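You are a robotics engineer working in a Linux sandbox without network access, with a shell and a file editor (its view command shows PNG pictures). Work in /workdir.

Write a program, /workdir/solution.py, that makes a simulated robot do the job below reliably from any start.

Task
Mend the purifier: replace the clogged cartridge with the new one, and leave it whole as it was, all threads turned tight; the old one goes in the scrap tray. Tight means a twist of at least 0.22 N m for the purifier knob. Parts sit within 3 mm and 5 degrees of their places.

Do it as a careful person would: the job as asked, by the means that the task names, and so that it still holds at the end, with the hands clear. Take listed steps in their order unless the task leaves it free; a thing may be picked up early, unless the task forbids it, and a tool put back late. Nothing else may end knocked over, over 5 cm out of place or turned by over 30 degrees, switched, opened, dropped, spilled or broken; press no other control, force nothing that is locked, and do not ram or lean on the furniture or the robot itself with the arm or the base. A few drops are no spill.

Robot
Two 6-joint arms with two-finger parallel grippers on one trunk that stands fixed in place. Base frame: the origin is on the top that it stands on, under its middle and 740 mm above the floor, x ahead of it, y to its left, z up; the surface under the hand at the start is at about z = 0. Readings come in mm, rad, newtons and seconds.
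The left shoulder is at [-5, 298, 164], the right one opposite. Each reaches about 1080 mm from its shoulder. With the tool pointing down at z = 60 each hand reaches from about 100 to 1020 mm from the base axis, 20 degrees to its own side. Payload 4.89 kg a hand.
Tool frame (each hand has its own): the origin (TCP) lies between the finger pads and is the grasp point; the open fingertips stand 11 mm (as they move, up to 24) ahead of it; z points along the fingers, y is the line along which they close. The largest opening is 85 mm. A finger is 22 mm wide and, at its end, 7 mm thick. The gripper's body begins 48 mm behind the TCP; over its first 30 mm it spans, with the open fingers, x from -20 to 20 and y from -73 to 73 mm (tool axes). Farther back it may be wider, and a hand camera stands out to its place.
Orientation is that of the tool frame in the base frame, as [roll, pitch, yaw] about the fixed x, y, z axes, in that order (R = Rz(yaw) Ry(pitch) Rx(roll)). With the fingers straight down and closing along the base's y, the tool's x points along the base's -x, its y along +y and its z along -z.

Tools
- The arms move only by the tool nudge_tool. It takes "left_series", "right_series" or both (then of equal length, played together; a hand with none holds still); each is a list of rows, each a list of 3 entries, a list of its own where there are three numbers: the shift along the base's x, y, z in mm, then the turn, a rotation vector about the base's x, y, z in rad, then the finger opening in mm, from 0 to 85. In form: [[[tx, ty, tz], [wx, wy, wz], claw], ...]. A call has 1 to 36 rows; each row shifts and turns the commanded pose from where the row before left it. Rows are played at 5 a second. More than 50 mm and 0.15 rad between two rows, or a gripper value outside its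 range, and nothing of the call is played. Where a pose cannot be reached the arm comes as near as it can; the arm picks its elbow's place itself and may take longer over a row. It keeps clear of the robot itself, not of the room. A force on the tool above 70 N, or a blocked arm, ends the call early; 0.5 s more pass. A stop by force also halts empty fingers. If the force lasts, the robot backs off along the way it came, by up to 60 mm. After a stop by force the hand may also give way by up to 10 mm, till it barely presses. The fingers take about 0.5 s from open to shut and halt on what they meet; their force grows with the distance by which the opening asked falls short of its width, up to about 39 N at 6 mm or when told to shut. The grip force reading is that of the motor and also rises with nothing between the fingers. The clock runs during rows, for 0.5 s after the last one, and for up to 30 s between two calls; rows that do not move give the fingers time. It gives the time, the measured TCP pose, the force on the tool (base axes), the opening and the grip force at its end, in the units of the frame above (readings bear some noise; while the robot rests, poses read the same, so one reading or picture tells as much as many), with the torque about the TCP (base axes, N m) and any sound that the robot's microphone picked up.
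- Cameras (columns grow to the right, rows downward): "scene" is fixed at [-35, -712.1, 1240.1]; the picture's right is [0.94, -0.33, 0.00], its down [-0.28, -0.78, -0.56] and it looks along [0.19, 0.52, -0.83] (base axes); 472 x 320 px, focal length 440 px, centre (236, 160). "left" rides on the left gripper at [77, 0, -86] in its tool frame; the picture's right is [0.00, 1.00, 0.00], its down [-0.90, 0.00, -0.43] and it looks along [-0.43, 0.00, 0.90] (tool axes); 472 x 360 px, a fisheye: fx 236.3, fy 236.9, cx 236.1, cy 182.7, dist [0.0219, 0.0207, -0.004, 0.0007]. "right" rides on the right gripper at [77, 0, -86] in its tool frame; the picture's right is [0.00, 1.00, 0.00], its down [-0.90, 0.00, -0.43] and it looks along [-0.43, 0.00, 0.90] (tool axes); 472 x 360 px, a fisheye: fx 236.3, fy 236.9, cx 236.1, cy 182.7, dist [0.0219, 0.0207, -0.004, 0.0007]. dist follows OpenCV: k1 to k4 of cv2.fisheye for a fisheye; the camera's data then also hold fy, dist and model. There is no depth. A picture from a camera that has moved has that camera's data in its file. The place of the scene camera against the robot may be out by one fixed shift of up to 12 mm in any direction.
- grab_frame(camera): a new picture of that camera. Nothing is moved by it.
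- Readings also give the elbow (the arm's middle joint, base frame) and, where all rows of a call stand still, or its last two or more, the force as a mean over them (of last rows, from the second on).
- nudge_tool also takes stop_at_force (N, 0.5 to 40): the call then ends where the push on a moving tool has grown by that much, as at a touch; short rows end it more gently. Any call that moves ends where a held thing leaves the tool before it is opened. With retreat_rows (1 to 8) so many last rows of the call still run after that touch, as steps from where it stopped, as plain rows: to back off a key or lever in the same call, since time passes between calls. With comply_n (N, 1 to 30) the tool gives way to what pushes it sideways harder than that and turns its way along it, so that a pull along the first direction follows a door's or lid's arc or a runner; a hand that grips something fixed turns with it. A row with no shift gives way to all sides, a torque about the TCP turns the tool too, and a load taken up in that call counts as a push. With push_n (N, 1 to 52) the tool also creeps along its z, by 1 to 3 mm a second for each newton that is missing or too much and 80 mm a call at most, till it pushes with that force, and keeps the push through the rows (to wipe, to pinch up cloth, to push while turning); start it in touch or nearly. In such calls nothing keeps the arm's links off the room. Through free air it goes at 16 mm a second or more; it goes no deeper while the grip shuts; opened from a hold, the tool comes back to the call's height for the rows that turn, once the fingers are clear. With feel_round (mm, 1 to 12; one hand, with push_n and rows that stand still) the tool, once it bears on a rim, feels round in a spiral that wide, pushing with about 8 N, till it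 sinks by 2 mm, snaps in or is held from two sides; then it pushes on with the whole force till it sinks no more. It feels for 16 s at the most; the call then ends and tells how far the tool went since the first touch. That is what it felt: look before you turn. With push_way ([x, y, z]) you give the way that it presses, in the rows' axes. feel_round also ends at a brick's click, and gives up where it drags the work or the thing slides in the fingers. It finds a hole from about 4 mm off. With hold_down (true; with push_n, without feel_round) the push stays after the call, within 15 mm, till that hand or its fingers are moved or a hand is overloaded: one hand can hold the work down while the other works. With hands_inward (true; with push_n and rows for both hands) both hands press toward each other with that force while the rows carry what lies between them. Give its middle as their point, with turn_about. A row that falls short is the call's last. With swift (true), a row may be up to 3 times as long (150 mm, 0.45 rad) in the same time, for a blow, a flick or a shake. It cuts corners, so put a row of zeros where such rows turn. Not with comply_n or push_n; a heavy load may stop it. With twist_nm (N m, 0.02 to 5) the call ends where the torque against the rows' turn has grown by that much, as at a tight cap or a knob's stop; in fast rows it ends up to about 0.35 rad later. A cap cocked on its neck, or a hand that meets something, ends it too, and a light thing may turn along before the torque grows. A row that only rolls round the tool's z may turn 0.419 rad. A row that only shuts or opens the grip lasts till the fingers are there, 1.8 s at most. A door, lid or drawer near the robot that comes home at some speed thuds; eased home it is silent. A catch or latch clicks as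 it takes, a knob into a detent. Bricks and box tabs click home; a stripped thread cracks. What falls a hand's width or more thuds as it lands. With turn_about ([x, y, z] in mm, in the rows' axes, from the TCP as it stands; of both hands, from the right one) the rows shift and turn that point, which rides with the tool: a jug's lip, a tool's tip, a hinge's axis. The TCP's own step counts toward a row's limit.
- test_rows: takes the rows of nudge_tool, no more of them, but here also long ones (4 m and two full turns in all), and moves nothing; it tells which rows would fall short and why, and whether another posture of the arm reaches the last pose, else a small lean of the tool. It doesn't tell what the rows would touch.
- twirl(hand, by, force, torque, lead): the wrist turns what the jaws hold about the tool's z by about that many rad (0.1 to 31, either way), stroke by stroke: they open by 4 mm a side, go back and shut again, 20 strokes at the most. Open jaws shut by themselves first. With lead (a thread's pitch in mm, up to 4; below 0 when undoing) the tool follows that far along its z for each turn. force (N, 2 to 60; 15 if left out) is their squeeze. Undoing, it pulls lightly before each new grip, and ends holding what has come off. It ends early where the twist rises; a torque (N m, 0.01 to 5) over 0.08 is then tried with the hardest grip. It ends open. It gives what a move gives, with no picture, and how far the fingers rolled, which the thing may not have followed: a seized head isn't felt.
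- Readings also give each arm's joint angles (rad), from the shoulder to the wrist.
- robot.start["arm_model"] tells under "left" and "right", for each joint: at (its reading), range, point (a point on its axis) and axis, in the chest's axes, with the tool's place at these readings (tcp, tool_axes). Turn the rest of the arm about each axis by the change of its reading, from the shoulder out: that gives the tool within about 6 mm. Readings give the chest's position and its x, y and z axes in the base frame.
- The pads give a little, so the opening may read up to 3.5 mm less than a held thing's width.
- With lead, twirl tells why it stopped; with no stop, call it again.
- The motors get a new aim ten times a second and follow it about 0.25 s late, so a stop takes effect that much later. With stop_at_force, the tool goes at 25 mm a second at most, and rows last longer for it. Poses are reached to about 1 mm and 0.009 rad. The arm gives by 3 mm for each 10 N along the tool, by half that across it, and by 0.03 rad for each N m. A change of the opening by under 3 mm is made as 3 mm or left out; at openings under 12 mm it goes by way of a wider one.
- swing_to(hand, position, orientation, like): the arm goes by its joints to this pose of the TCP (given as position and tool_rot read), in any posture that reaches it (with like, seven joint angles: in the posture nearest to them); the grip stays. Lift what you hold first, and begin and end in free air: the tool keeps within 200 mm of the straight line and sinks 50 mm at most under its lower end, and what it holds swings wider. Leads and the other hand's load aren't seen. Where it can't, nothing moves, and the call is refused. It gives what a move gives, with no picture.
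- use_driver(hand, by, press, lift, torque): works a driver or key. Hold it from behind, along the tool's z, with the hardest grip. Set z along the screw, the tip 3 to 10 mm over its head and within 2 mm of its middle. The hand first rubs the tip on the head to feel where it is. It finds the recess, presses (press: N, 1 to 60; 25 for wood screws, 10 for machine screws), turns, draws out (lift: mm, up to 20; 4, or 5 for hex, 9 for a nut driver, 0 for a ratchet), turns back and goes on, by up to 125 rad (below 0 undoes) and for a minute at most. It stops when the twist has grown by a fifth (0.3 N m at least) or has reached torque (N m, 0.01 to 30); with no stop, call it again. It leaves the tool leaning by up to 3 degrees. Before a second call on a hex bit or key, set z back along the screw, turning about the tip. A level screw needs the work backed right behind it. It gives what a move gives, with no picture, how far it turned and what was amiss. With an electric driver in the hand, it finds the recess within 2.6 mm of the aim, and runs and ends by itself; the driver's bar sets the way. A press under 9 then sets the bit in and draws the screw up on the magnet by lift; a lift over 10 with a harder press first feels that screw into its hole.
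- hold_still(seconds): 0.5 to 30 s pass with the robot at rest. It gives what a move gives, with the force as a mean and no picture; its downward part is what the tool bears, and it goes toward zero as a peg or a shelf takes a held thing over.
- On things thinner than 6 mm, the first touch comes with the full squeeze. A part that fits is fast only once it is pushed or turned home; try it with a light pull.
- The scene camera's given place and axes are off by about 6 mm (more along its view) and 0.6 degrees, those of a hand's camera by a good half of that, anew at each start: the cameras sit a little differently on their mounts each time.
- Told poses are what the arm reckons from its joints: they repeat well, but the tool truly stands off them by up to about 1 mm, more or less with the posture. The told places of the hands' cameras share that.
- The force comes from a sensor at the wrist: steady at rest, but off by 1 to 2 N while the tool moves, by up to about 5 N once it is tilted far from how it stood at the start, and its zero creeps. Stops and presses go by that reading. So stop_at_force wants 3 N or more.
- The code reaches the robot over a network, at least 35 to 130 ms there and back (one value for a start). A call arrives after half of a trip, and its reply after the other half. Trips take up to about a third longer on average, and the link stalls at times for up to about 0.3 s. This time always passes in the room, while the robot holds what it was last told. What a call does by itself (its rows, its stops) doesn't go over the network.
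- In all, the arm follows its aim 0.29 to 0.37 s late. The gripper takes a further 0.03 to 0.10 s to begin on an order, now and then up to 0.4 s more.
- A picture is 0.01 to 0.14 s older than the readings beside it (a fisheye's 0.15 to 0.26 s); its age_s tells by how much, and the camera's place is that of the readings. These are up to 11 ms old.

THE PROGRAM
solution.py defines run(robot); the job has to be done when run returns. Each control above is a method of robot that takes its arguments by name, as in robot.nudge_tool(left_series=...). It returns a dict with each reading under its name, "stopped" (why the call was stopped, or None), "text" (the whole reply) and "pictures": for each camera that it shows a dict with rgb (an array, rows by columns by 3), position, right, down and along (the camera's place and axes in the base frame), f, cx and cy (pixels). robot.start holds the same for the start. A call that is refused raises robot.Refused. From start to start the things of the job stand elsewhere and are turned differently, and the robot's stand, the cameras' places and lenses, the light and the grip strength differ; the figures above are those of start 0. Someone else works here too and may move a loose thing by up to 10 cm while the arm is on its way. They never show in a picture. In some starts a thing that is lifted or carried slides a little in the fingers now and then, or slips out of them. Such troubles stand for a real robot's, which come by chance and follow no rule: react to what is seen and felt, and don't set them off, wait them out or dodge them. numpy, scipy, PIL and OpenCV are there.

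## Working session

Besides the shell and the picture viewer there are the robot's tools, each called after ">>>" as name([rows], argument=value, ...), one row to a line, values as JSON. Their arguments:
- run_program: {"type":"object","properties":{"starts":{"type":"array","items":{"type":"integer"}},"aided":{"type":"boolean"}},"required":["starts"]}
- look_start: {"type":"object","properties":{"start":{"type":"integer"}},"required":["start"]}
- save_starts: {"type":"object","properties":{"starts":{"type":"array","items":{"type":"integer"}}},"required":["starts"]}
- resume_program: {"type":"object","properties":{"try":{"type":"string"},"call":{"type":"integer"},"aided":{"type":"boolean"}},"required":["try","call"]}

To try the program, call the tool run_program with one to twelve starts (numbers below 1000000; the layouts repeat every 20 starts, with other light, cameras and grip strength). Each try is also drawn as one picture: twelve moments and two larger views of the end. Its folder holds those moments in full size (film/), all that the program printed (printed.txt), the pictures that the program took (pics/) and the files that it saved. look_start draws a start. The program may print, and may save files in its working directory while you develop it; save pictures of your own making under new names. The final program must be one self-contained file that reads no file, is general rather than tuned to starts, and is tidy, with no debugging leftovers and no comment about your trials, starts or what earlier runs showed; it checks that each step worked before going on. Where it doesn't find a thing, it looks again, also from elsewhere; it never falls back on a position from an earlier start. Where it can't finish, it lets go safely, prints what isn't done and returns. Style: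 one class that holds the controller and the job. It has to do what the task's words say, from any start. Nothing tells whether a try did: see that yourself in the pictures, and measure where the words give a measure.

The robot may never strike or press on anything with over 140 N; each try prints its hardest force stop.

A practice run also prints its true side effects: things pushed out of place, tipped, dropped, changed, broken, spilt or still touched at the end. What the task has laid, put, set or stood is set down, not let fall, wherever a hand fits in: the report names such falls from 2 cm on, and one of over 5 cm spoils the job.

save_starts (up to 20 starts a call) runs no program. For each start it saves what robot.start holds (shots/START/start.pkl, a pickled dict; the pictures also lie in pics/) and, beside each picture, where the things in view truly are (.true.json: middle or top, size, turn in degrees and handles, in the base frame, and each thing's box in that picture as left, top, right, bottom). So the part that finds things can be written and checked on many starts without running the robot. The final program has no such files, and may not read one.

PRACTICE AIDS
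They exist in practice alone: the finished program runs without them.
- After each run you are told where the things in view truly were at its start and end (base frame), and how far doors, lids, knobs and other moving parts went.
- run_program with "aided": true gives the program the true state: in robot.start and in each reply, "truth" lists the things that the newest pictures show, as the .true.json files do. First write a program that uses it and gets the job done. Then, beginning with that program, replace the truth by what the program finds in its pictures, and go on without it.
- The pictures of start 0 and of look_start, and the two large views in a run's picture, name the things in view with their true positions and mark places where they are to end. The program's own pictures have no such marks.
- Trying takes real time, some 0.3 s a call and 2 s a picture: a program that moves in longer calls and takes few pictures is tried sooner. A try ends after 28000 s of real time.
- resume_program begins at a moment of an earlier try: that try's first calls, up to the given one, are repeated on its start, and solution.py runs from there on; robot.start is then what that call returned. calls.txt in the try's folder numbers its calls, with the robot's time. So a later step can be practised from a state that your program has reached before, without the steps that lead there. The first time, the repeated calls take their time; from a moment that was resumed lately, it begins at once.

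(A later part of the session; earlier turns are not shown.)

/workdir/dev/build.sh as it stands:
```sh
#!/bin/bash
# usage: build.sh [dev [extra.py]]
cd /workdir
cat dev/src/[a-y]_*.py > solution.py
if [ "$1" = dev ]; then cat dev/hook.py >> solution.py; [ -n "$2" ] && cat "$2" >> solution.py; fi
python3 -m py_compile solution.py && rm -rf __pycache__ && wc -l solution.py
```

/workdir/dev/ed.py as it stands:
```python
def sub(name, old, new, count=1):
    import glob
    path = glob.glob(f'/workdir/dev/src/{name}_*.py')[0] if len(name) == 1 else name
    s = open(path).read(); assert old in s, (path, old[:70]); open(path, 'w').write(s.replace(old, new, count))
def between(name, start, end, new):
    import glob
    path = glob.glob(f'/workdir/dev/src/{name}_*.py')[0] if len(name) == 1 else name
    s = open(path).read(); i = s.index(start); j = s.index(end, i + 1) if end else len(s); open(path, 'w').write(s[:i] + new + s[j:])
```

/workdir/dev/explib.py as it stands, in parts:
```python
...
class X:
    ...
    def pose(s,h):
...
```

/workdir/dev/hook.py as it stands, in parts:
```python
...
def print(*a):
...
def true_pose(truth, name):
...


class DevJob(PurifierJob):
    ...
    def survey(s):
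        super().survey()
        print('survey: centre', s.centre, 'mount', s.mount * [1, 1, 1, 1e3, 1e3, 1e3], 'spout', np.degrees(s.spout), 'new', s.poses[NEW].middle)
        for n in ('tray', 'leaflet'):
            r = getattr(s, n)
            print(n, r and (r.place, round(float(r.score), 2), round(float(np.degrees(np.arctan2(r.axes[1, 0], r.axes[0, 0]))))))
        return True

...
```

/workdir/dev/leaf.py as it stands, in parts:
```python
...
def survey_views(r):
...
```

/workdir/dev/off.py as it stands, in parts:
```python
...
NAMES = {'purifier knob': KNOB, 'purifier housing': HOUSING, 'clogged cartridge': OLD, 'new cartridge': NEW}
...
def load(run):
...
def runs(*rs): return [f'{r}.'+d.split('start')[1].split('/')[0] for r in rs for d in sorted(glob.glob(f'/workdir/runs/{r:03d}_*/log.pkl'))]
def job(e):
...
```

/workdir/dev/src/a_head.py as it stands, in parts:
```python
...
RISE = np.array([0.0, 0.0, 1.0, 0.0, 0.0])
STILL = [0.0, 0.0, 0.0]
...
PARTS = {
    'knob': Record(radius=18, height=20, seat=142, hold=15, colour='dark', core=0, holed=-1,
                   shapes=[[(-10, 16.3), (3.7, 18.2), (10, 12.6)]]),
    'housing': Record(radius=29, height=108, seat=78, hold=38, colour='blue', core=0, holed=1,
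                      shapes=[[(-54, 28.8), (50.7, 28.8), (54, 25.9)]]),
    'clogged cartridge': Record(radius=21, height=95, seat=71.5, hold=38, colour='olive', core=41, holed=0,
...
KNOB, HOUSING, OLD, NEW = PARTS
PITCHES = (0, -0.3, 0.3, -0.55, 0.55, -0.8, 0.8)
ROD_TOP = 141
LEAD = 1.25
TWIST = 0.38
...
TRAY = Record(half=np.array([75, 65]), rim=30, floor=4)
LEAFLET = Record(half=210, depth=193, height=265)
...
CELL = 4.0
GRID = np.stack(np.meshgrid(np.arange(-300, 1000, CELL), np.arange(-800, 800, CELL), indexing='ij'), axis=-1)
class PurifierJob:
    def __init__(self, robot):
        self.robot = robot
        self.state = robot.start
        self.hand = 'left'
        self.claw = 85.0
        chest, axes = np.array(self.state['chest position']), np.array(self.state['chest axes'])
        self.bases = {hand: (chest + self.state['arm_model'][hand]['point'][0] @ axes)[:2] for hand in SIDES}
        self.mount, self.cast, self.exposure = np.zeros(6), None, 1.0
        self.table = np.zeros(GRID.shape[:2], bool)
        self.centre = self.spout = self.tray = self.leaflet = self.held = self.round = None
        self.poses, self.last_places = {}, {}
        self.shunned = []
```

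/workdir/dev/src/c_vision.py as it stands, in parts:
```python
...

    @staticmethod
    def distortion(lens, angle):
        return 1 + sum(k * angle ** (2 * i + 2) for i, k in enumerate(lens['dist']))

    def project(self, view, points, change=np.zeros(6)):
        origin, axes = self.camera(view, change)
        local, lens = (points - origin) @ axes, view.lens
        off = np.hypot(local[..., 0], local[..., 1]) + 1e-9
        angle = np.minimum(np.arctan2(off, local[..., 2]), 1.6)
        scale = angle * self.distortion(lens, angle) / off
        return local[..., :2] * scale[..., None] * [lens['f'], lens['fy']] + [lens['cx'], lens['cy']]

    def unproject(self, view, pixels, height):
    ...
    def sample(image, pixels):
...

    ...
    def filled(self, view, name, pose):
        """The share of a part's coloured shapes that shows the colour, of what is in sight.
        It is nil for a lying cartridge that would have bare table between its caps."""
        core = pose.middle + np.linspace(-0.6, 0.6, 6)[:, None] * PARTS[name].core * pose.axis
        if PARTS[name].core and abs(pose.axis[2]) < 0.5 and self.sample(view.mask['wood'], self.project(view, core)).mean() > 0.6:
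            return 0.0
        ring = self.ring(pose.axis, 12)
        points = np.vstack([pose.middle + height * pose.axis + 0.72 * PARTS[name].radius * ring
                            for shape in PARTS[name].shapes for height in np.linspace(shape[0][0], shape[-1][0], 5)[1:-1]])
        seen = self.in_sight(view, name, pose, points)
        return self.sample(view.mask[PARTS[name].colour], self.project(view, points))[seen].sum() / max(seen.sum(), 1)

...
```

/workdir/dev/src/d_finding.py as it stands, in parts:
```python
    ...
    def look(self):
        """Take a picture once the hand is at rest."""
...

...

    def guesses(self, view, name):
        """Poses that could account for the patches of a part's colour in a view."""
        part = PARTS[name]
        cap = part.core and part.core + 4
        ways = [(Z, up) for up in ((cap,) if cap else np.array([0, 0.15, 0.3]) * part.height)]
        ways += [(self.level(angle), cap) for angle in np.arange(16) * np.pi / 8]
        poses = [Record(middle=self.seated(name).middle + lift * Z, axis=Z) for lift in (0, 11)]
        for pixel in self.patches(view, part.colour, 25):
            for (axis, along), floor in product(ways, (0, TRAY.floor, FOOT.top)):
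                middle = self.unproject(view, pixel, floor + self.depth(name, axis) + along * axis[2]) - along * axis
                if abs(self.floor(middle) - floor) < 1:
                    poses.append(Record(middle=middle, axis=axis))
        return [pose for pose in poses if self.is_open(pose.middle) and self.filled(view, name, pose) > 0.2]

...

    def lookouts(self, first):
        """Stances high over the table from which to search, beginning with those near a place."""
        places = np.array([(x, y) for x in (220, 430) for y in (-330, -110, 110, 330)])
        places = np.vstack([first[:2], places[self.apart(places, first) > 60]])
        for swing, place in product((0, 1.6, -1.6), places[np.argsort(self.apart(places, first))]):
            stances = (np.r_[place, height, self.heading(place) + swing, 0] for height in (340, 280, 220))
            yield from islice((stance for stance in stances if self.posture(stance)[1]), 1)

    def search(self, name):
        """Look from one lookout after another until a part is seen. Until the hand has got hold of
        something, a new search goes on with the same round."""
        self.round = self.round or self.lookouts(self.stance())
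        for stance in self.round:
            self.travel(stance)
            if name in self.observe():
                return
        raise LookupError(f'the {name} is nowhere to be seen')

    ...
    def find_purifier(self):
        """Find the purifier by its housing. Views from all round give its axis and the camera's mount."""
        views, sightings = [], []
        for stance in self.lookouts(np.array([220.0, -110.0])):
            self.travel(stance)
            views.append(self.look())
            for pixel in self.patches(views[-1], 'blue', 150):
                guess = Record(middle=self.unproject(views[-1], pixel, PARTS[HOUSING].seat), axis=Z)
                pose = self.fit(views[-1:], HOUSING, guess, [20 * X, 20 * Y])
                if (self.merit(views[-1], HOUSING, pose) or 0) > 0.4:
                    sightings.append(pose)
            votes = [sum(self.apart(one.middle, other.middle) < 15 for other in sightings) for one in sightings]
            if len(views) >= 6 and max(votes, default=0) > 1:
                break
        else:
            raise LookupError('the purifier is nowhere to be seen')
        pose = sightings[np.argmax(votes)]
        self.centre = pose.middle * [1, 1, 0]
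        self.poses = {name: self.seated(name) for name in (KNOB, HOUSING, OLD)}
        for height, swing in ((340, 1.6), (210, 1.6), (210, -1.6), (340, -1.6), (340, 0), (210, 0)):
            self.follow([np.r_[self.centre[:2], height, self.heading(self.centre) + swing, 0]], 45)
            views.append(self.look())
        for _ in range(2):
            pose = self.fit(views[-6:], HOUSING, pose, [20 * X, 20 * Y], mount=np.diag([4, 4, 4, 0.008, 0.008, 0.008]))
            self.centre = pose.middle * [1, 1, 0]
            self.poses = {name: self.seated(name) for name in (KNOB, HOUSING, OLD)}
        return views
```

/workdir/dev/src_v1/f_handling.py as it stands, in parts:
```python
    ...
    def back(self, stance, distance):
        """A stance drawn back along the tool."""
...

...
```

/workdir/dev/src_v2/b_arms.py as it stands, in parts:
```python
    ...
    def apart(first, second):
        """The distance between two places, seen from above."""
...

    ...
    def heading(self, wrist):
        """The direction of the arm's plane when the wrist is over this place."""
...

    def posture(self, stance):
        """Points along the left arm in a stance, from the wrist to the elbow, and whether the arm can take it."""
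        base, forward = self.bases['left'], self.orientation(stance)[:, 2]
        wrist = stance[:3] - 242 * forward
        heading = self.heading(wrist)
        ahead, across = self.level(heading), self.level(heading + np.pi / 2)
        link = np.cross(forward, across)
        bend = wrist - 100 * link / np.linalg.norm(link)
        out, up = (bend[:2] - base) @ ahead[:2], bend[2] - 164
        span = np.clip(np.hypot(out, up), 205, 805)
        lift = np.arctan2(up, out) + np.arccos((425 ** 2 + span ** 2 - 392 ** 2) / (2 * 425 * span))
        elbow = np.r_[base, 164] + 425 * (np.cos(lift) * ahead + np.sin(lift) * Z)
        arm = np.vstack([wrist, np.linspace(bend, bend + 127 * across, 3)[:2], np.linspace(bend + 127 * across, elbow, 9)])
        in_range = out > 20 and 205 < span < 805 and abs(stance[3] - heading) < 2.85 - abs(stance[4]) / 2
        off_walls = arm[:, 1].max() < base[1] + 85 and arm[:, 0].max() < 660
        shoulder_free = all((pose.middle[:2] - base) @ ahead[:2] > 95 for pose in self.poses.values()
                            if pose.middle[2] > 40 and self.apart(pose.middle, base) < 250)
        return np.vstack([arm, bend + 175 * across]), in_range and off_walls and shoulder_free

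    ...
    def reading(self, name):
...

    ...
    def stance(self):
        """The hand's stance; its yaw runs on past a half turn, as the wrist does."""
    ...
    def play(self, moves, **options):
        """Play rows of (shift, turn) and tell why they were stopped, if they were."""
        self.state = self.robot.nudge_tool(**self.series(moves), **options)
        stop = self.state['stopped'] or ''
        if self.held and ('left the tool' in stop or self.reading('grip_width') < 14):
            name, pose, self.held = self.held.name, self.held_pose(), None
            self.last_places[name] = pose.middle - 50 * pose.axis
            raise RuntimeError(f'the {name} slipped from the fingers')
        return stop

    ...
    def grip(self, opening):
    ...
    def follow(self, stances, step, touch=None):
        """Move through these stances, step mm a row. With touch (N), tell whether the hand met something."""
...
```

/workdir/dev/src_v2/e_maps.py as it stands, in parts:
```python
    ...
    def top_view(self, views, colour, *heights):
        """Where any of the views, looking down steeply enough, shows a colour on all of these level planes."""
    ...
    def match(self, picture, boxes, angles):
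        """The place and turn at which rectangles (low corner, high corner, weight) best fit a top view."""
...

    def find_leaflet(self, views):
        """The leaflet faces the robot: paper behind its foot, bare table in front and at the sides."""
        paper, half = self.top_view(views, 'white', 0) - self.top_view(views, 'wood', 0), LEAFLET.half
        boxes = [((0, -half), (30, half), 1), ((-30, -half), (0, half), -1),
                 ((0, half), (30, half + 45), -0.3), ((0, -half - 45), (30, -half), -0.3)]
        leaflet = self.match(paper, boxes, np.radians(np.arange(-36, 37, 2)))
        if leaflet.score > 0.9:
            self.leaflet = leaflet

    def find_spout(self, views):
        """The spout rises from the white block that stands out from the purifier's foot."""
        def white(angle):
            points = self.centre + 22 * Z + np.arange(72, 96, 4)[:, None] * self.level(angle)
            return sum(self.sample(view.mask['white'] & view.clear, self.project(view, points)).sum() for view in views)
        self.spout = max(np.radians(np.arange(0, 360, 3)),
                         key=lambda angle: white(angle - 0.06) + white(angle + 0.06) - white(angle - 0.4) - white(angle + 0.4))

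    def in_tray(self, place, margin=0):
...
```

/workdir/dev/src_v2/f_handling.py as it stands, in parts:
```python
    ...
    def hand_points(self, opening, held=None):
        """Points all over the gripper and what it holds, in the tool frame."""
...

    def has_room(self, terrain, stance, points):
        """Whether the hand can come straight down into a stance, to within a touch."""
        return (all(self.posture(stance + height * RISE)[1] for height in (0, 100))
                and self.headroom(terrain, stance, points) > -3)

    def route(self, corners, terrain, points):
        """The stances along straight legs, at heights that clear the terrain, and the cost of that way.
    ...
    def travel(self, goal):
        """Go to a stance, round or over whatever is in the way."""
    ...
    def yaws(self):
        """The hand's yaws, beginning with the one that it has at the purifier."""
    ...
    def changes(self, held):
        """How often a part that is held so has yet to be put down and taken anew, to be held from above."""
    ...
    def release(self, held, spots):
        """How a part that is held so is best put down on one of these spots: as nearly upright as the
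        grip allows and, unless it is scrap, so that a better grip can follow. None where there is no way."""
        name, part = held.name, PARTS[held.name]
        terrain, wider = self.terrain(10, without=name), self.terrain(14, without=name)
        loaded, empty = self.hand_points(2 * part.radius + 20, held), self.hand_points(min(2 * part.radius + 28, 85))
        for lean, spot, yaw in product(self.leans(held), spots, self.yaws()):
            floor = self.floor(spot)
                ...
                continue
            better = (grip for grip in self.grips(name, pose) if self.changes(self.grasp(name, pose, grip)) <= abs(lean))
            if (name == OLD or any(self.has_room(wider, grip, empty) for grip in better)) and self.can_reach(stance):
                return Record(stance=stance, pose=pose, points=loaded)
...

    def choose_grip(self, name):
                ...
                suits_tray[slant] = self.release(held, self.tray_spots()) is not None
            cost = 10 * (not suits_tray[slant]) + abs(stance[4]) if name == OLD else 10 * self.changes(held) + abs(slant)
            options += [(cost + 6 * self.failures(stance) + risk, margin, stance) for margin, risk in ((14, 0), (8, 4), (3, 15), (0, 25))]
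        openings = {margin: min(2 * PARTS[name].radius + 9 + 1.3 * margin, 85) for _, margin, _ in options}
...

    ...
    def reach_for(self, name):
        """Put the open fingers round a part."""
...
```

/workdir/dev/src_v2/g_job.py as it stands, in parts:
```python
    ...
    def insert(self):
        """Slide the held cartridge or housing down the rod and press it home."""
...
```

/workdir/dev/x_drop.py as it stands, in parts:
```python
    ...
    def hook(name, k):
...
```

View /tmp/m.png

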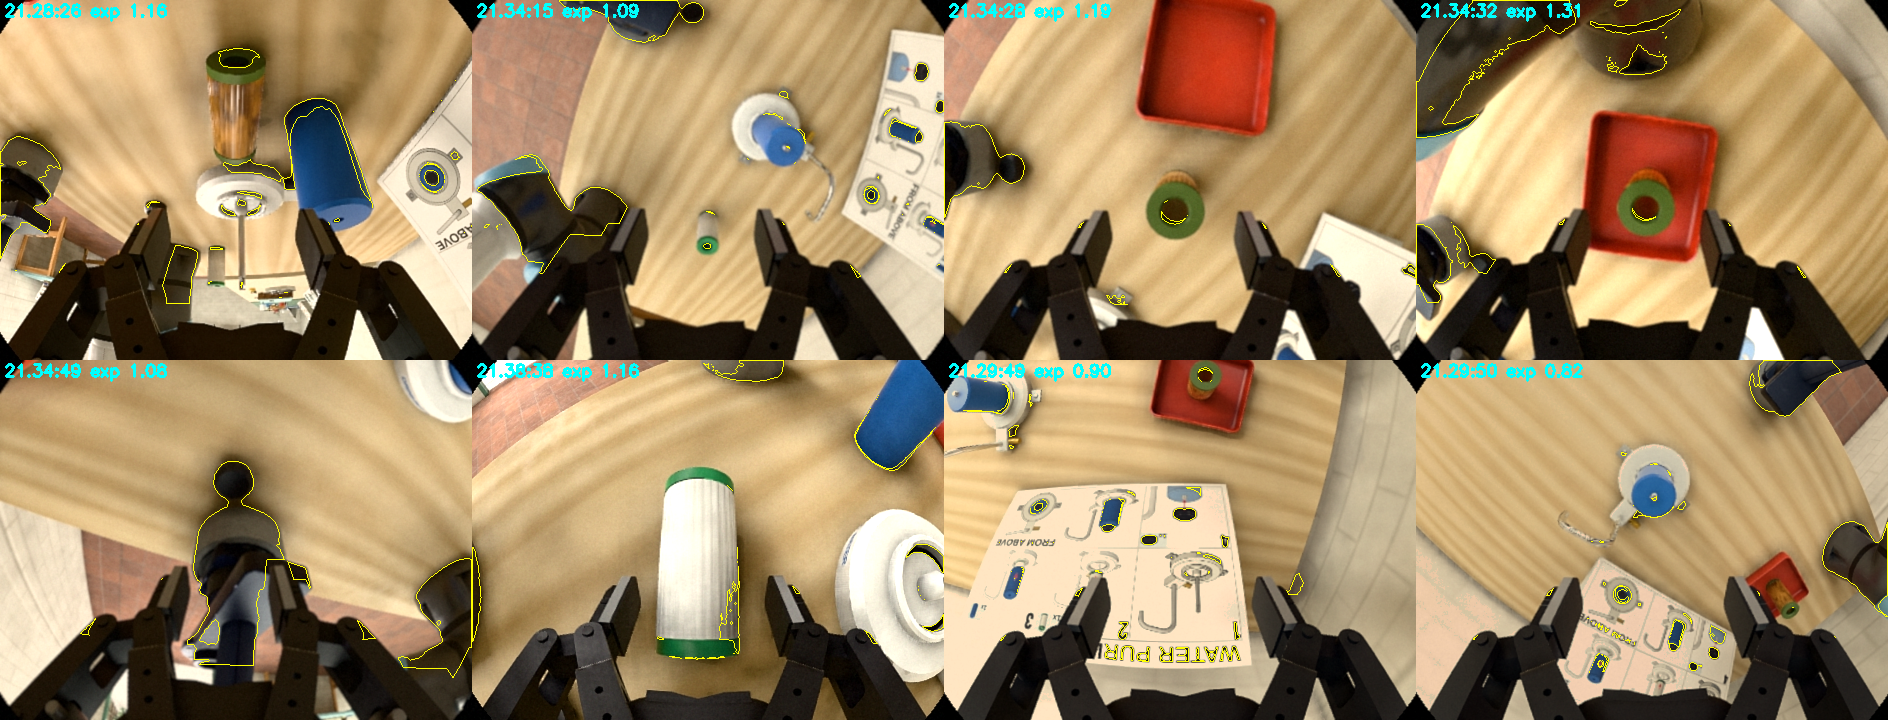

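```bash
cd /workdir; python3 - <<'E'
import sys; sys.path.insert(0,'dev')
from ed import *
between('d','    @staticmethod\n    def patches','    def guesses','''    @staticmethod
    def patches(view, colour, least):
        """The middles of the patches of a colour that have at least so many pixels, and of their thick parts."""
        depth = cv2.distanceTransform((view.mask[colour] & view.clear).astype(np.uint8), cv2.DIST_L2, 5)
        found = []
        for level in (0, 4, 8, 14):
            _, _, sizes, middles = cv2.connectedComponentsWithStats((depth > level).astype(np.uint8))
            found += [middle for middle in middles[1:][sizes[1:, cv2.CC_STAT_AREA] >= (5 if level else least)]
                      if all(np.linalg.norm(middle - other) > 6 + level for other in found)]
        return found

''')
sub('c','''        if PARTS[name].core and abs(pose.axis[2]) < 0.5 and self.sample(view.mask['wood'], self.project(view, core)).mean() > 0.6:
            return 0.0
''','''        bare, clear = (self.sample(mask, self.project(view, core)).sum() for mask in (view.mask['wood'] & view.clear, view.clear))
        if PARTS[name].core and abs(pose.axis[2]) < 0.5 and bare > 0.6 * clear:
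            return 0.0
''')
E
cat > /tmp/t.py <<'E'
import sys; sys.path.insert(0,'dev')
from leaf import *
from multiprocessing import Pool
def one(r):
    j,vs,L=survey_views(r)
    T=[t for e in L[:14] for t in e['truth'] or [] if 'leaflet' in t['name']]
    if not T or j.centre is None: return r,None
    t=T[0]; a=np.radians(t['yaw']+90); foot=np.array(t['centre'][:2])-96.5*np.array([np.cos(a),np.sin(a)])
    j.leaflet=None; j.find_leaflet(vs); l=j.leaflet
    if not l: return r,'NONE'
    return r,len(vs),foot,t['yaw']+90,'err',(l.place-foot)@l.axes,round(np.degrees(np.arctan2(l.axes[1,0],l.axes[0,0]))-t['yaw']-90),round(float(l.score),2)
if __name__=='__main__':
    for x in Pool(2).map(one,runs(17,20,21)): print(*x)
E
python3 /tmp/t.py
```

```text
17.10 8 [442.56  -0.37] 2.0 err [ 1.44 32.37] -2 1.89
17.11 8 [480.63  66.95] 3.0 err [ 0.38 29.05] -1 1.89
17.12 8 [456.51 212.32] 1.0 err [ 3.49 -0.32] -1 2.08
17.13 8 [481.69  75.1 ] -9.0 err [-0.19 37.44] -1 1.97
17.14 8 [487.91  39.42] 21.0 err [3.02 8.03] -1 2.15
17.15 8 [560.51 217.32] 1.0 err [3.49 2.68] -1 2.01
17.16 10 [500.61 202.06] -12.0 err [-0.07 30.84] -2 1.95
17.17 10 [405.27  13.41] -11.0 err [-0.83 97.28] -3 1.69
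17.18 8 [491.56  79.63] 2.0 err [ 0.44 36.37] -2 1.93
17.19 8 [447.51 234.32] 1.0 err [  0.49 -46.32] -1 1.91
17.3 8 [444.76 -65.42] 19.0 err [1.14 5.35] 1 1.91
17.7 8 [446.74  -4.73] 4.0 err [-2.74 36.73] -4 1.83
20.20 8 [460.22  31.24] 7.0 err [-1.22 -7.14] 1 1.89
20.21 8 [386.22 169.82] -18.0 err [  0.63 -47.97] 0 1.82
20.22 8 [417.51 154.32] 1.0 err [ 2.49 -2.32] -1 2.11
20.23 8 [445.32 -67.  ] 20.0 err [1.16 7.03] 0 1.9
20.24 8 [458.5  18. ] 0.0 err [  1.5 -10. ] 0 1.93
20.25 8 [561.56  -0.37] 2.0 err [ 2.44 24.37] -2 1.89
20.26 10 [451.97  35.76] -10.0 err [-1.63 32.45] 0 1.64
20.27 8 [446.74  -4.73] 4.0 err [ -0.76 -19.3 ] 2 1.83
20.28 8 [534.97  66.71] -13.0 err [0.74 1.48] 1 2.01
20.29 10 [450.22 203.24] 7.0 err [ 0.38 24.86] -1 2.01
20.30 8 [442.56  -0.37] 2.0 err [ 1.44 32.37] -2 1.88
20.31 8 [480.63  66.95] 3.0 err [-4.63 41.05] -3 1.9
21.22 12 [417.51 154.32] 1.0 err [-1.51 25.68] -1 1.99
21.24 72 [458.5  18. ] 0.0 err [ 1.5 -2. ] 0 1.95
21.28 12 [534.97  66.71] -13.0 err [0.74 1.48] 1 1.87
21.29 12 [450.22 203.24] 7.0 err [1.87 0.51] 1 1.93
21.30 12 [442.56  -0.37] 2.0 err [1.45 0.32] 0 1.86
21.32 12 [456.51 213.32] 1.0 err [-0.51  6.68] -1 1.99
21.33 12 [481.69  75.1 ] -9.0 err [2.12 1.29] -1 1.89
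21.34 12 [487.91  39.42] 21.0 err [0.28 0.52] -1 2.02
21.35 12 [560.51 217.32] 1.0 err [ 3.49 -1.32] -1 1.95
21.36 12 [500.61 202.06] -12.0 err [-1.    1.77] 0 2.0
21.37 12 [405.27  13.41] -11.0 err [-0.52 92.5 ] -1 1.69
21.38 12 [491.56  79.63] 2.0 err [0.59 4.35] 0 1.79
```

```bash
cd /workdir; python3 - <<'E'
import sys; sys.path.insert(0,'dev')
from ed import *
between('e','    def find_leaflet','    def find_spout','''    def count(self, views, colour, points):
        """In how many of the views each of these points shows a colour."""
        return sum(self.sample(view.mask[colour] & view.clear, self.project(view, points)) for view in views)

    def find_leaflet(self, views):
        """The leaflet faces the robot and leans back. Its foot is where bare table gives way to paper,
        and its sides are where the paper ends on that slope."""
        paper, half = self.top_view(views, 'white', 0) - self.top_view(views, 'wood', 0), LEAFLET.half
        leaflet = self.match(paper, [((0, -half), (30, half), 1), ((-30, -half), (0, half), -1)], np.radians(np.arange(-36, 37, 2)))
        if leaflet.score > 0.9:
            height, along = np.meshgrid([10.0, 30, 50, 70], np.arange(-2 * half, 2 * half + 1, CELL))
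            face = np.dstack([leaflet.place + np.dstack([height * LEAFLET.depth / LEAFLET.height, along]) @ leaflet.axes.T, height])
            paper = np.sum(self.count(views, 'white', face) - self.count(views, 'wood', face), axis=1)
            middle = np.convolve(paper, np.ones(int(2 * half / CELL)), 'same').argmax()
            self.leaflet = Record(place=leaflet.place + along[middle, 0] * leaflet.axes[:, 1], axes=leaflet.axes)

''')
sub('e',"""            points = self.centre + 22 * Z + np.arange(72, 96, 4)[:, None] * self.level(angle)
            return sum(self.sample(view.mask['white'] & view.clear, self.project(view, points)).sum() for view in views)
""","""            return self.count(views, 'white', self.centre + 22 * Z + np.arange(72, 96, 4)[:, None] * self.level(angle)).sum()
""")
s=open('/tmp/t.py').read().replace(",round(float(l.score),2)",""); open('dev/evall.py','w').write(s)
s=open('dev/hook.py').read().replace("round(float(r.score), 2), round(float(np.deg","round(float(np.deg"); open('dev/hook.py','w').write(s)
E
python3 dev/evall.py | awk '{printf "%s | ", $0; if (NR%2==0) print ""}'
```

```text
17.10 8 [442.56  -0.37] 2.0 err [1.59 0.31] 0 | 17.11 8 [480.63  66.95] 3.0 err [-0.04  1.06] -1 | 
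17.12 8 [456.51 212.32] 1.0 err [ 335.49 -192.32] -1 | 17.13 8 [481.69  75.1 ] -9.0 err [1.05 1.14] 1 | 
17.14 8 [487.91  39.42] 21.0 err [ 4.39 -0.21] -1 | 17.15 8 [560.51 217.32] 1.0 err [ 3.49 -1.32] -1 | 
17.16 10 [500.61 202.06] -12.0 err [ 2.08 -1.49] 0 | 17.17 10 [405.27  13.41] -11.0 err [ 1.3  -0.99] -1 | 
17.18 8 [491.56  79.63] 2.0 err [4.73 0.21] 0 | 17.19 8 [447.51 234.32] 1.0 err [ 296.49 -342.32] -1 | 
17.3 8 [444.76 -65.42] 19.0 err [1.14 1.35] 1 | 17.7 8 [446.74  -4.73] 4.0 err [1.87 4.62] 0 | 
20.20 8 [460.22  31.24] 7.0 err [ 279.78 -255.24] -7 | 20.21 8 [386.22 169.82] -18.0 err [ 305.78 -369.82] 18 | 
20.22 8 [417.51 154.32] 1.0 err [ 326.49 -302.32] -1 | 20.23 8 [445.32 -67.  ] 20.0 err [1.16 3.03] 0 | 
20.24 8 [458.5  18. ] 0.0 err [1.5 6. ] 0 | 20.25 8 [561.56  -0.37] 2.0 err [2.44 0.37] -2 | 
20.26 10 [451.97  35.76] -10.0 err [-0.7   0.18] 0 | 20.27 8 [446.74  -4.73] 4.0 err [1.31 4.64] 0 | 
20.28 8 [534.97  66.71] -13.0 err [1.66 2.11] -1 | 20.29 10 [450.22 203.24] 7.0 err [ 345.78 -295.24] -7 | 
20.30 8 [442.56  -0.37] 2.0 err [1.73 0.31] 0 | 20.31 8 [480.63  66.95] 3.0 err [ 311.37 -242.95] -3 | 
21.22 12 [417.51 154.32] 1.0 err [2.49 1.68] -1 | 21.24 72 [458.5  18. ] 0.0 err [ 5.5 -6. ] 0 | 
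21.28 12 [534.97  66.71] -13.0 err [0.74 1.48] 1 | 21.29 12 [450.22 203.24] 7.0 err [ 345.78 -295.24] -7 | 
21.30 12 [442.56  -0.37] 2.0 err [ 1.45 -3.68] 0 | 21.32 12 [456.51 213.32] 1.0 err [ 3.49 -1.32] -1 | 
21.33 12 [481.69  75.1 ] -9.0 err [2.12 1.29] -1 | 21.34 12 [487.91  39.42] 21.0 err [1.65 0.28] -1 | 
21.35 12 [560.51 217.32] 1.0 err [ 7.49 -5.32] -1 | 21.36 12 [500.61 202.06] -12.0 err [ 2.08 -1.49] 0 | 
21.37 12 [405.27  13.41] -11.0 err [ 0.47 -1.08] -1 | 21.38 12 [491.56  79.63] 2.0 err [0.87 0.34] 0 | 
```

```bash
cd /workdir; python3 - <<'E'
import sys; sys.path.insert(0,'dev')
from ed import *
sub('e',"""        paper, half = self.top_view(views, 'white', 0) - self.top_view(views, 'wood', 0), LEAFLET.half
""","""        paper = (self.top_view(views, 'white', 0) - self.top_view(views, 'wood', 0)) * (GRID[..., 0] < FARTHEST)
        half = LEAFLET.half
""")
sub('b',"arm[:, 0].max() < 660","arm[:, 0].max() < FARTHEST")
sub('a',"ROD_TOP = 141\n","FARTHEST = 660\nROD_TOP = 141\n")
E
python3 dev/evall.py | awk '{printf "%s | ", $0; if (NR%2==0) print ""}'
```

```text
17.10 8 [442.56  -0.37] 2.0 err [1.59 0.31] 0 | 17.11 8 [480.63  66.95] 3.0 err [-0.04  1.06] -1 | 
17.12 8 [456.51 212.32] 1.0 err [ 3.49 -0.32] -1 | 17.13 8 [481.69  75.1 ] -9.0 err [1.05 1.14] 1 | 
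17.14 8 [487.91  39.42] 21.0 err [ 4.39 -0.21] -1 | 17.15 8 [560.51 217.32] 1.0 err [ 3.49 -1.32] -1 | 
17.16 10 [500.61 202.06] -12.0 err [ 2.08 -1.49] 0 | 17.17 10 [405.27  13.41] -11.0 err [ 1.3  -0.99] -1 | 
17.18 8 [491.56  79.63] 2.0 err [4.73 0.21] 0 | 17.19 8 [447.51 234.32] 1.0 err [ 0.49 -2.32] -1 | 
17.3 8 [444.76 -65.42] 19.0 err [1.14 1.35] 1 | 17.7 8 [446.74  -4.73] 4.0 err [1.87 4.62] 0 | 
20.20 8 [460.22  31.24] 7.0 err [0.7  4.74] -1 | 20.21 8 [386.22 169.82] -18.0 err [ 0.63 -7.97] 0 | 
20.22 8 [417.51 154.32] 1.0 err [2.49 1.68] -1 | 20.23 8 [445.32 -67.  ] 20.0 err [1.16 3.03] 0 | 
20.24 8 [458.5  18. ] 0.0 err [1.5 6. ] 0 | 20.25 8 [561.56  -0.37] 2.0 err [2.44 0.37] -2 | 
20.26 10 [451.97  35.76] -10.0 err [-0.7   0.18] 0 | 20.27 8 [446.74  -4.73] 4.0 err [1.31 4.64] 0 | 
20.28 8 [534.97  66.71] -13.0 err [1.66 2.11] -1 | 20.29 10 [450.22 203.24] 7.0 err [0.38 0.86] -1 | 
20.30 8 [442.56  -0.37] 2.0 err [1.73 0.31] 0 | 20.31 8 [480.63  66.95] 3.0 err [-0.04  1.06] -1 | 
21.22 12 [417.51 154.32] 1.0 err [2.49 1.68] -1 | 21.24 72 [458.5  18. ] 0.0 err [ 5.5 -6. ] 0 | 
21.28 12 [534.97  66.71] -13.0 err [0.74 1.48] 1 | 21.29 12 [450.22 203.24] 7.0 err [2.69 0.53] -1 | 
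21.30 12 [442.56  -0.37] 2.0 err [ 1.45 -3.68] 0 | 21.32 12 [456.51 213.32] 1.0 err [ 3.49 -1.32] -1 | 
21.33 12 [481.69  75.1 ] -9.0 err [2.12 1.29] -1 | 21.34 12 [487.91  39.42] 21.0 err [1.65 0.28] -1 | 
21.35 12 [560.51 217.32] 1.0 err [ 7.49 -5.32] -1 | 21.36 12 [500.61 202.06] -12.0 err [ 2.08 -1.49] 0 | 
21.37 12 [405.27  13.41] -11.0 err [ 0.47 -1.08] -1 | 21.38 12 [491.56  79.63] 2.0 err [0.87 0.34] 0 | 
```

```bash
cd /workdir; python3 - <<'E'
import sys; sys.path.insert(0,'dev')
from off import *
last=None
for i,e in enumerate(load('21.37')):
    t=[t['centre'] for t in e['truth'] or [] if 'leaflet' in t['name']]
    if t and t[0]!=last: print(i,e['n'],t[0]); last=t[0]
    elif t: print(i,end=' ')
E
python3 - <<'E'
import sys; sys.path.insert(0,'/workdir/dev')
from off import *
e=load('21.24')[0]; j,v=job(e)
j.poses={}
xs=np.arange(0,620,20); ys=np.arange(-500,520,20)
for z in (30,140,240,340):
    print('z',z)
    for x in xs[::-1]:
        row=''
        for y in ys[::-1]:
            p=np.array([x,y,z],float); s=np.r_[p,j.heading(p),0]
            arm,ok=j.posture(s)
            row+='.' if ok else ('W' if arm[:,1].max()>505 else 'x')
        print('%4d'%x,row)
E
```

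```text
0 4 [500.0, -5.0, 133.0]
1 3 4 6 7 8 9 10 11 12 13 14 15 16 17 18 19 20 21 22 23 26 27 28 29 30 34 35 36 37 38 39 40 41 42 43 44 45 46 47 48 53 54 55 56 57 58 59 270 [518.0, -8.0, 133.0]
60 275 [540.0, -12.0, 133.0]
61 62 63 64 65 66 67 68 z 30
 600 WWWWW....................................xxxxxxxxxx
 580 WWWWW.....................................xxxxxxxxx
 560 WWWWW.....................................xxxxxxxxx
 540 WWWWW......................................xxxxxxxx
 520 WWWWW.......................................xxxxxxx
 500 WWWWW.......................................xxxxxxx
 480 WWWWW........................................xxxxxx
 460 WWWWW........................................xxxxxx
 440 WWWW..........................................xxxxx
 420 WWWW..........................................xxxxx
 400 WWWW...........................................xxxx
 380 WWW............................................xxxx
 360 WWWWWWW........................................xxxx
 340 WWWWWWWxxxx.....................................xxx
 320 WWWWWWWxxxxx....................................xxx
 300 WWWWWxxxxxxxxx..................................xxx
 280 WWWxxxxxxxxxxxx..................................xx
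 260 xxxxxxxxxxxxxxxx.................................xx
 240 xxxxxxxxxxxxxxxxx................................xx
 220 xxxxxxxxxxxxxxxxx................................xx
 200 xxxxxxxxxxxxxxxxxx...............................xx
 180 xxxxxxxxxxxxxxxxxxx..............................xx
 160 xxxxxxxxxxxxxWWWxxx...............................x
 140 xxxxxxxxxxxxWWWWWxx...............................x
 120 xxxxxxxxxxxxWWWWWWx...............................x
 100 xxxxxxxxxxxxWWWWWWxx..............................x
  80 xxxxxxxxxxxxWWWWWWxx..............................x
  60 xxxxxWWWWxxWWWWWWWWx..............................x
  40 WWWWWWWWWWxWWWWWWWWx..............................x
  20 WWWWWWWWWWWWWWWWWWWx..............................x
   0 WWWWWWWWWWWWWWWWWWx...............................x
z 140
 600 WWWWW...................................xxxxxxxxxxx
 580 WWWWW...................................xxxxxxxxxxx
 560 WWWWW....................................xxxxxxxxxx
 540 WWWWW.....................................xxxxxxxxx
 520 WWWWW.....................................xxxxxxxxx
 500 WWWWW......................................xxxxxxxx
 480 WWWWW......................................xxxxxxxx
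 460 WWWWW.......................................xxxxxxx
 440 WWWW........................................xxxxxxx
 420 WWWW.........................................xxxxxx
 400 WWWW.........................................xxxxxx
 380 WWW...........................................xxxxx
 360 WWW...........................................xxxxx
 340 WW............................................xxxxx
 320 W..............................................xxxx
 300 ...............................................xxxx
 280 ...............................................xxxx
 260 ................................................xxx
 240 ................................................xxx
 220 xxxxxxxxx.....WWWWW.............................xxx
 200 xxxxxxxxxx....WWWWWW............................xxx
 180 xxxxxxxxxxx..WWWWWWWW...........................xxx
 160 xxxxxxxxxxxx.WWWWWWWWW..........................xxx
 140 xxxxxxxxxxxxWWWWWWWWWW...........................xx
 120 xxxxxxxxxxxxWWWWWWWWWWW..........................xx
 100 xxxxxxxxxxxxWWWWWWWWWWW..........................xx
  80 xxxxxxxxxxxxWWWWWWWWWWW..........................xx
  60 xxxxxWWWWxxWWWWWWWWWWWW..........................xx
  40 WWWWWWWWWWxWWWWWWWWWWWW..........................xx
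  20 WWWWWWWWWWWWWWWWWWWWWWW..........................xx
   0 WWWWWWWWWWWWWWWWWWWWWWW..........................xx
z 240
 600 WWWWW................................xxxxxxxxxxxxxx
 580 WWWWW.................................xxxxxxxxxxxxx
 560 WWWWW..................................xxxxxxxxxxxx
 540 WWWWW...................................xxxxxxxxxxx
 520 WWWWW...................................xxxxxxxxxxx
 500 WWWWW....................................xxxxxxxxxx
 480 WWWWW....................................xxxxxxxxxx
 460 WWWWW.....................................xxxxxxxxx
 440 WWWW.......................................xxxxxxxx
 420 WWWW.......................................xxxxxxxx
 400 WWWW.......................................xxxxxxxx
 380 WWW.........................................xxxxxxx
 360 WWW.........................................xxxxxxx
 340 WW...........................................xxxxxx
 320 W............................................xxxxxx
 300 .............................................xxxxxx
 280 ..............................................xxxxx
 260 ................WWW...........................xxxxx
 240 ...............WWWWWW.........................xxxxx
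 220 xxxxxxxxx.....WWWWWWWW........................xxxxx
 200 xxxxxxxxxx...WWWWWWWWWW.......................xxxxx
 180 xxxxxxxxxxx..WWWWWWWWWW........................xxxx
 160 xxxxxxxxxxxx.WWWWWWWWWWW.......................xxxx
 140 xxxxxxxxxxxxWWWWWWWWWWWW.......................xxxx
 120 xxxxxxxxxxxxWWWWWWWWWWWWW......................xxxx
 100 xxxxxxxxxxxxWWWWWWWWWWWWW......................xxxx
  80 xxxxxxxxxxxxWWWWWWWWWWWWW......................xxxx
  60 xxxxxWWWWxxWWWWWWWWWWWWWW......................xxxx
  40 WWWWWWWWWWxWWWWWWWWWWWWWW......................xxxx
  20 WWWWWWWWWWWWWWWWWWWWWWWWW......................xxxx
   0 WWWWWWWWWWWWWWWWWWWWWWWWW......................xxxx
z 340
 600 WWWWW.............................xxxxxxxxxxxxxxxxx
 580 WWWWW..............................xxxxxxxxxxxxxxxx
 560 WWWWW...............................xxxxxxxxxxxxxxx
 540 WWWWW...............................xxxxxxxxxxxxxxx
 520 WWWWW................................xxxxxxxxxxxxxx
 500 WWWWW.................................xxxxxxxxxxxxx
 480 WWWWW.................................xxxxxxxxxxxxx
 460 WWWWW..................................xxxxxxxxxxxx
 440 WWWW....................................xxxxxxxxxxx
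 420 WWWW....................................xxxxxxxxxxx
 400 WWWW.....................................xxxxxxxxxx
 380 WWW......................................xxxxxxxxxx
 360 WWW.......................................xxxxxxxxx
 340 WW........................................xxxxxxxxx
 320 W.........................................xxxxxxxxx
 300 ...........................................xxxxxxxx
 280 ...........................................xxxxxxxx
 260 ................WWWW.......................xxxxxxxx
 240 ...............WWWWWWW.....................xxxxxxxx
 220 xxxxxxxxx.....WWWWWWWWW.....................xxxxxxx
 200 xxxxxxxxxx....WWWWWWWWW.....................xxxxxxx
 180 xxxxxxxxxxx..WWWWWWWWWWW....................xxxxxxx
 160 xxxxxxxxxxxx.WWWWWWWWWWWW...................xxxxxxx
 140 xxxxxxxxxxxxWWWWWWWWWWWWW...................xxxxxxx
 120 xxxxxxxxxxxxWWWWWWWWWWWWW...................xxxxxxx
 100 xxxxxxxxxxxxWWWWWWWWWWWWW...................xxxxxxx
  80 xxxxxxxxxxxxWWWWWWWWWWWWWW..................xxxxxxx
  60 xxxxxWWWWxxWWWWWWWWWWWWWWW..................xxxxxxx
  40 WWWWWWWWWWxWWWWWWWWWWWWWWW..................xxxxxxx
  20 WWWWWWWWWWWWWWWWWWWWWWWWWW..................xxxxxxx
   0 WWWWWWWWWWWWWWWWWWWWWWWWWW..................xxxxxxx
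```

```bash
cd /workdir; python3 - <<'E'
import sys; sys.path.insert(0,'dev')
from ed import *
between('d','    def lookouts','    def search','''    def lookouts(self, first):
        """Stances high over the table from which to search, beginning with those near a place.
        They stay over the height of the leaflet until it is known where that stands."""
        places = np.array([(x, y) for x in (220, 430) for y in (-330, -110, 110, 330)])
        places = np.vstack([first[:2], places[self.apart(places, first) > 60]])
        terrain, points = self.terrain(20), self.hand_points(85)
        for swing, place in product((0, 1.6, -1.6), places[np.argsort(self.apart(places, first))]):
            stances = (np.r_[place, height, self.heading(place) + swing, 0] for height in (340, 280, 220)[:3 if self.leaflet else 1])
            yield from islice((stance for stance in stances if self.has_room(terrain, stance, points, 0)), 1)

''')
sub('f','''    def has_room(self, terrain, stance, points):
        """Whether the hand can come straight down into a stance, to within a touch."""
        return (all(self.posture(stance + height * RISE)[1] for height in (0, 100))
''','''    def has_room(self, terrain, stance, points, descent=100):
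        """Whether the hand can come straight down into a stance, to within a touch."""
        return (all(self.posture(stance + height * RISE)[1] for height in (0, descent))
''')
sub('d',"self.follow([np.r_[self.centre[:2], height, self.heading(self.centre) + swing, 0]], 45)","self.travel(np.r_[self.centre[:2], height, self.heading(self.centre) + swing, 0])")
sub('d',"if len(views) >= 6 and","if len(views) >= 5 and")
# scrap: stand the cartridge up where it cannot go straight into the tray
sub('f',"""grip allows and, unless it is scrap, so that a better grip can follow.""","""grip allows and, unless that is in the tray, so that a better grip can follow.""")
sub('f',"if (name == OLD or any(","if (self.in_tray(spot) or any(")
sub('f',"""            cost = 10 * (not suits_tray[slant]) + abs(stance[4]) if name == OLD else 10 * self.changes(held) + abs(slant)
""","""            cost = abs(stance[4]) if suits_tray.get(slant) else 10 * (self.changes(held) + (name == OLD)) + abs(slant)
""")
E
cat > /tmp/t.py <<'E'
import sys; sys.path.insert(0,'/workdir/dev')
from off import *
import time
rng=np.random.default_rng(0)
res=[]
for r in ['21.24','21.37','21.33','21.22','21.29']:
    L=load(r); e=[e for e in L if e['job']['spout'] is not None][:1]
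    if not e: continue
    j,v=job(e[0]); terr=j.terrain(10); pts=j.hand_points(85)
    S=list(j.lookouts(j.centre))
    while len(S)<70:
        s=np.r_[rng.uniform([60,-450,140],[500,450,180]),rng.choice(j.yaws()),rng.choice(PITCHES)]
        if j.has_room(terr,s,pts): S.append(s)
    for k in range(60):
        a,b=(S[i] for i in rng.choice(len(S),2,replace=False))
        j.stance=lambda: a
        out=[]; j.follow=lambda st,step: out.extend(st)
        t=time.time(); j.travel(b); t=time.time()-t
        P=[j.posture(s) for s in out]
        bad=sum(not p[1] for p in P); wy=max(p[0][:-1,1].max() for p in P)
        res.append((wy,bad,t))
        if bad: print(r,a,b,'bad',bad,'of',len(P),'wall %.0f'%wy,'zmax',max(s[2] for s in out))
print(np.max(res,axis=0),np.mean(res,axis=0))
E
python3 /tmp/t.py
```

```text
21.22 [ 220.   -330.    340.     -2.79    0.  ] [157.78 182.02 172.71  -2.02  -0.3 ] bad 4 of 33 wall 511 zmax 340.0
21.22 [157.78 182.02 172.71  -2.02  -0.3 ] [110.47 -17.39 168.76  -0.45   0.8 ] bad 5 of 18 wall 553 zmax 172.71273318764992
[553.34   5.     0.26] [413.66   0.04   0.15]
```

```bash
cd /workdir; python3 - <<'E'
import sys; sys.path.insert(0,'dev')
from ed import *
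between('f','    def travel','    # -----','''    def travel(self, goal):
        """Go to a stance, round or over whatever is in the way."""
        start, points = self.stance(), self.hand_points(self.reading('grip_width'), self.held)
        terrain = np.maximum(self.terrain(16), TRAY.rim - 3)
        aside = np.r_[np.cross(goal[:3] - start[:3], Z) / max(self.apart(start, goal), 1), 0, 0]
        ways = [[start, goal]] + [[start, start + along * (goal - start) + side * off * aside, goal]
                                  for along, side, off in product((0.25, 0.5, 0.75), (1, -1), (40, 80, 130, 200))]
        path = min((self.route(way, terrain, points) for way in ways), key=lambda route: route[1])[0]
        self.follow([*path, goal], 26 if self.held else 45)

''')
E
python3 /tmp/t.py; dev/build.sh dev dev/x_drop.py
```

```text
21.22 [157.78 182.02 172.71  -2.02  -0.3 ] [110.47 -17.39 168.76  -0.45   0.8 ] bad 4 of 26 wall 514 zmax 172.71273318764992
[514.07   4.     0.37] [413.47   0.02   0.22]
1406 solution.py
```

```bash
cd /workdir; python3 - <<'E'
import sys; sys.path.insert(0,'dev')
from off import *
for r in runs(12,13,14,15,16,17,18,19,20,21):
    try: L=load(r)
    except Exception as x: continue
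    last={}
    for i,e in enumerate(L):
        for t in e['truth'] or []:
            if 'centre' not in t: continue
            n=t['name']; c=np.array(t['centre'])
            if n in last:
                d=np.linalg.norm(c-last[n][1]); k=NAMES.get(n)
                touched=any(x['job']['held'] and x['job']['held'].name==k for x in L[last[n][0]:i+1]) or (k and any(np.linalg.norm(np.array(x['state']['left_position'])-last[n][1])<60 for x in L[last[n][0]:i+1]))
                if d>12 and not touched: print(r,last[n][0],i,n,last[n][1],c,t['tilt'])
            last[n]=(i,c)
E
```

```text
16.17 40 41 clogged cartridge [128. 253.  52.] [168. 256.  52.] 0
17.10 31 32 purifier housing [ 156. -244.   54.] [ 173. -323.   54.] 0
17.17 29 30 purifier housing [ 124. -176.   54.] [ 67. -96.  54.] 0
17.7 32 33 purifier housing [ 152. -246.   54.] [  90. -208.   54.] 0
21.30 26 27 purifier housing [296.  32.  54.] [313.  30.  54.] 0
21.37 58 59 purifier leaflet [500.  -5. 133.] [518.  -8. 133.] 0
21.37 59 60 purifier leaflet [518.  -8. 133.] [540. -12. 133.] 0
```

```bash
cd /workdir; cat dev/explib.py | head -80; tail -12 runs/021_start30/calls.txt; grep -n "twirl" runs/021_start30/dev.txt | tail -4; cat runs/021_start30/printed.txt | tail
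```

```text
import numpy as np, pickle, time
from scipy.spatial.transform import Rotation as Rot
def down(yaw):
    return Rot.from_euler('z',yaw)*Rot.from_euler('xyz',[np.pi,0,np.pi])
class X:
    def __init__(s,robot):
        s.r=robot; s.st=robot.start; s.claw={'left':85.,'right':85.}; s.n=0; s.log=[]
    def upd(s,rep,show=False):
        if 'left_position' in rep: s.st=rep
        if show: print(rep['text'])
        return rep
    def pose(s,h):
        return np.array(s.st[h+'_position'],float),Rot.from_euler('xyz',s.st[h+'_tool_rot'])
    def rows(s,h,p,R=None,step=40,claw=None):
        p0,R0=s.pose(h)
        d=np.array(p,float)-p0; w=(R*R0.inv()).as_rotvec() if R is not None else np.zeros(3)
        n=int(max(1,np.ceil(np.linalg.norm(d)/step),np.ceil(np.linalg.norm(w)/0.14)))
        if claw is not None: s.claw[h]=claw
        return [[list(map(float,d/n)),list(map(float,w/n)),s.claw[h]] for _ in range(n)]
    def nudge(s,h,rows,show=False,**k):
        return s.upd(s.r.nudge_tool(**{h+'_series':rows},**k),show)
    def go(s,h,p,R=None,step=40,claw=None,show=False,fine=0,**k):
        rows=s.rows(h,p,R,step,claw)
        while rows:
            rep=s.nudge(h,rows[:36],show,**k); rows=rows[36:]
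            if rep['stopped']: break
        for _ in range(fine):
            rep=s.nudge(h,s.rows(h,p,R),show)
        s.brief(h,'go %s'%np.round(p,1))
        return rep
    def brief(s,h,t=''):
        st=s.st
        print(t,'t',st['time'],st[h+'_position'],st[h+'_tool_rot'],'F',st[h+'_contact_force'],'T',st[h+'_ft_torque'],'w',st[h+'_grip_width'],st[h+'_gripper_force'],st['stopped'])
    def grip(s,h,w,n=2,show=False):
        s.claw[h]=w
        rep=s.nudge(h,[[[0,0,0],[0,0,0],w]]*n,show); s.brief(h,'grip %s'%w); return rep
    def pic(s,c,tag=''):
        rep=s.r.grab_frame(camera=c)
        s.log.append(dict(tag=tag,cam=c,pic=rep['pictures'][c],truth=rep.get('truth'),st={k:v for k,v in s.st.items() if k not in('pictures','text')}))
        pickle.dump(s.log,open('log.pkl','wb'))
        return rep
322 638.5 s nudge_tool
323 639.8 s nudge_tool
324 640.7 s nudge_tool
325 706.9 s twirl
326 773.2 s twirl
327 797.8 s twirl
328 799.3 s nudge_tool
329 800.2 s nudge_tool
330 800.3 s grab_frame
331 806.6 s nudge_tool
332 807.5 s nudge_tool
333 807.6 s grab_frame
15:   #52 t286 twirl {'by': -31, 'force': 35, 'lead': -1.25} [184.7 -80.3 169.3] F [-0.4, 0.0, -0.4] T 0.02 w 33.7 -3.142 | it has come off its thread and is still held
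157:   #325 t707 twirl {'by': 31, 'force': 35, 'lead': 1.25, 'torque': 0.38} [184.8 -79.8 160.4] F [-0.5, 0.2, 0.1] T 0.02 w 53.3 16.581 | 
158:   #326 t773 twirl {'by': 31, 'force': 35, 'lead': 1.25, 'torque': 0.38} [184.6 -79.8 157.6] F [-0.8, -0.3, 0.0] T 0.03 w 53.3 15.708 | 
159:   #327 t798 twirl {'by': 31, 'force': 35, 'lead': 1.25, 'torque': 0.38} [184.6 -79.7 156.8] F [-1.0, 0.0, -0.3] T 0.03 w 53.3 1.379 | the twist at the wrist rose to the torque asked for
FORCED DROP knob at [210.  -46.  192.4]
Setback: the knob slipped from the fingers.
FORCED DROP housing at [185.1 -80.5 140.3]
Setback: the housing slipped from the fingers.
FORCED DROP clogged cartridge at [195.9 -16.6 232.1]
Setback: the clogged cartridge slipped from the fingers.
FORCED DROP new cartridge at [ 275.  -367.6  103.4]
The purifier is mended.
cpu 12.9 time 807.5 calls 333
```

```bash
cd /workdir; python3 - <<'E'
import sys; sys.path.insert(0,'dev')
from ed import *
sub('b',"arm[:, 1].max() < base[1] + 85 and","arm[:, 1].max() < self.wall and")
sub('a',"        self.mount, self.cast","        self.wall = self.bases['left'][1] + 85\n        self.mount, self.cast")
sub('b',"""        stop = self.state['stopped'] or ''
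""","""        stop, elbow = self.state['stopped'] or '', self.reading('elbow')[1]
        if 'blocked' in stop and elbow > self.wall - 30:
            self.wall = min(self.wall, elbow - 20)
""")
E
cat > dev/x_twist.py <<'E'


def SETUP(job):
    whole = job.run

    def run():
        whole()
        job.reach_for(KNOB)
        job.grip(0)
        def yaw():
            job.look(); t = true_pose(job.robot.truth, KNOB)
            return t and t['yaw']
        print('TWIST start', job.reading('ft_torque')[2], job.stance()[3], yaw())
        for _ in range(14):
            job.play([(STILL, -0.01 * Z)] * 2 + [(STILL, STILL)] * 2)
            print('TWIST', job.reading('ft_torque')[2], round(job.stance()[3], 3), yaw())
            if abs(job.reading('ft_torque')[2]) > 0.6: break
        job.grip(60)
        job.follow([job.stance() + 80 * RISE], 20)
    job.run = run
E
dev/build.sh dev dev/x_twist.py
```

```text
1404 solution.py
```

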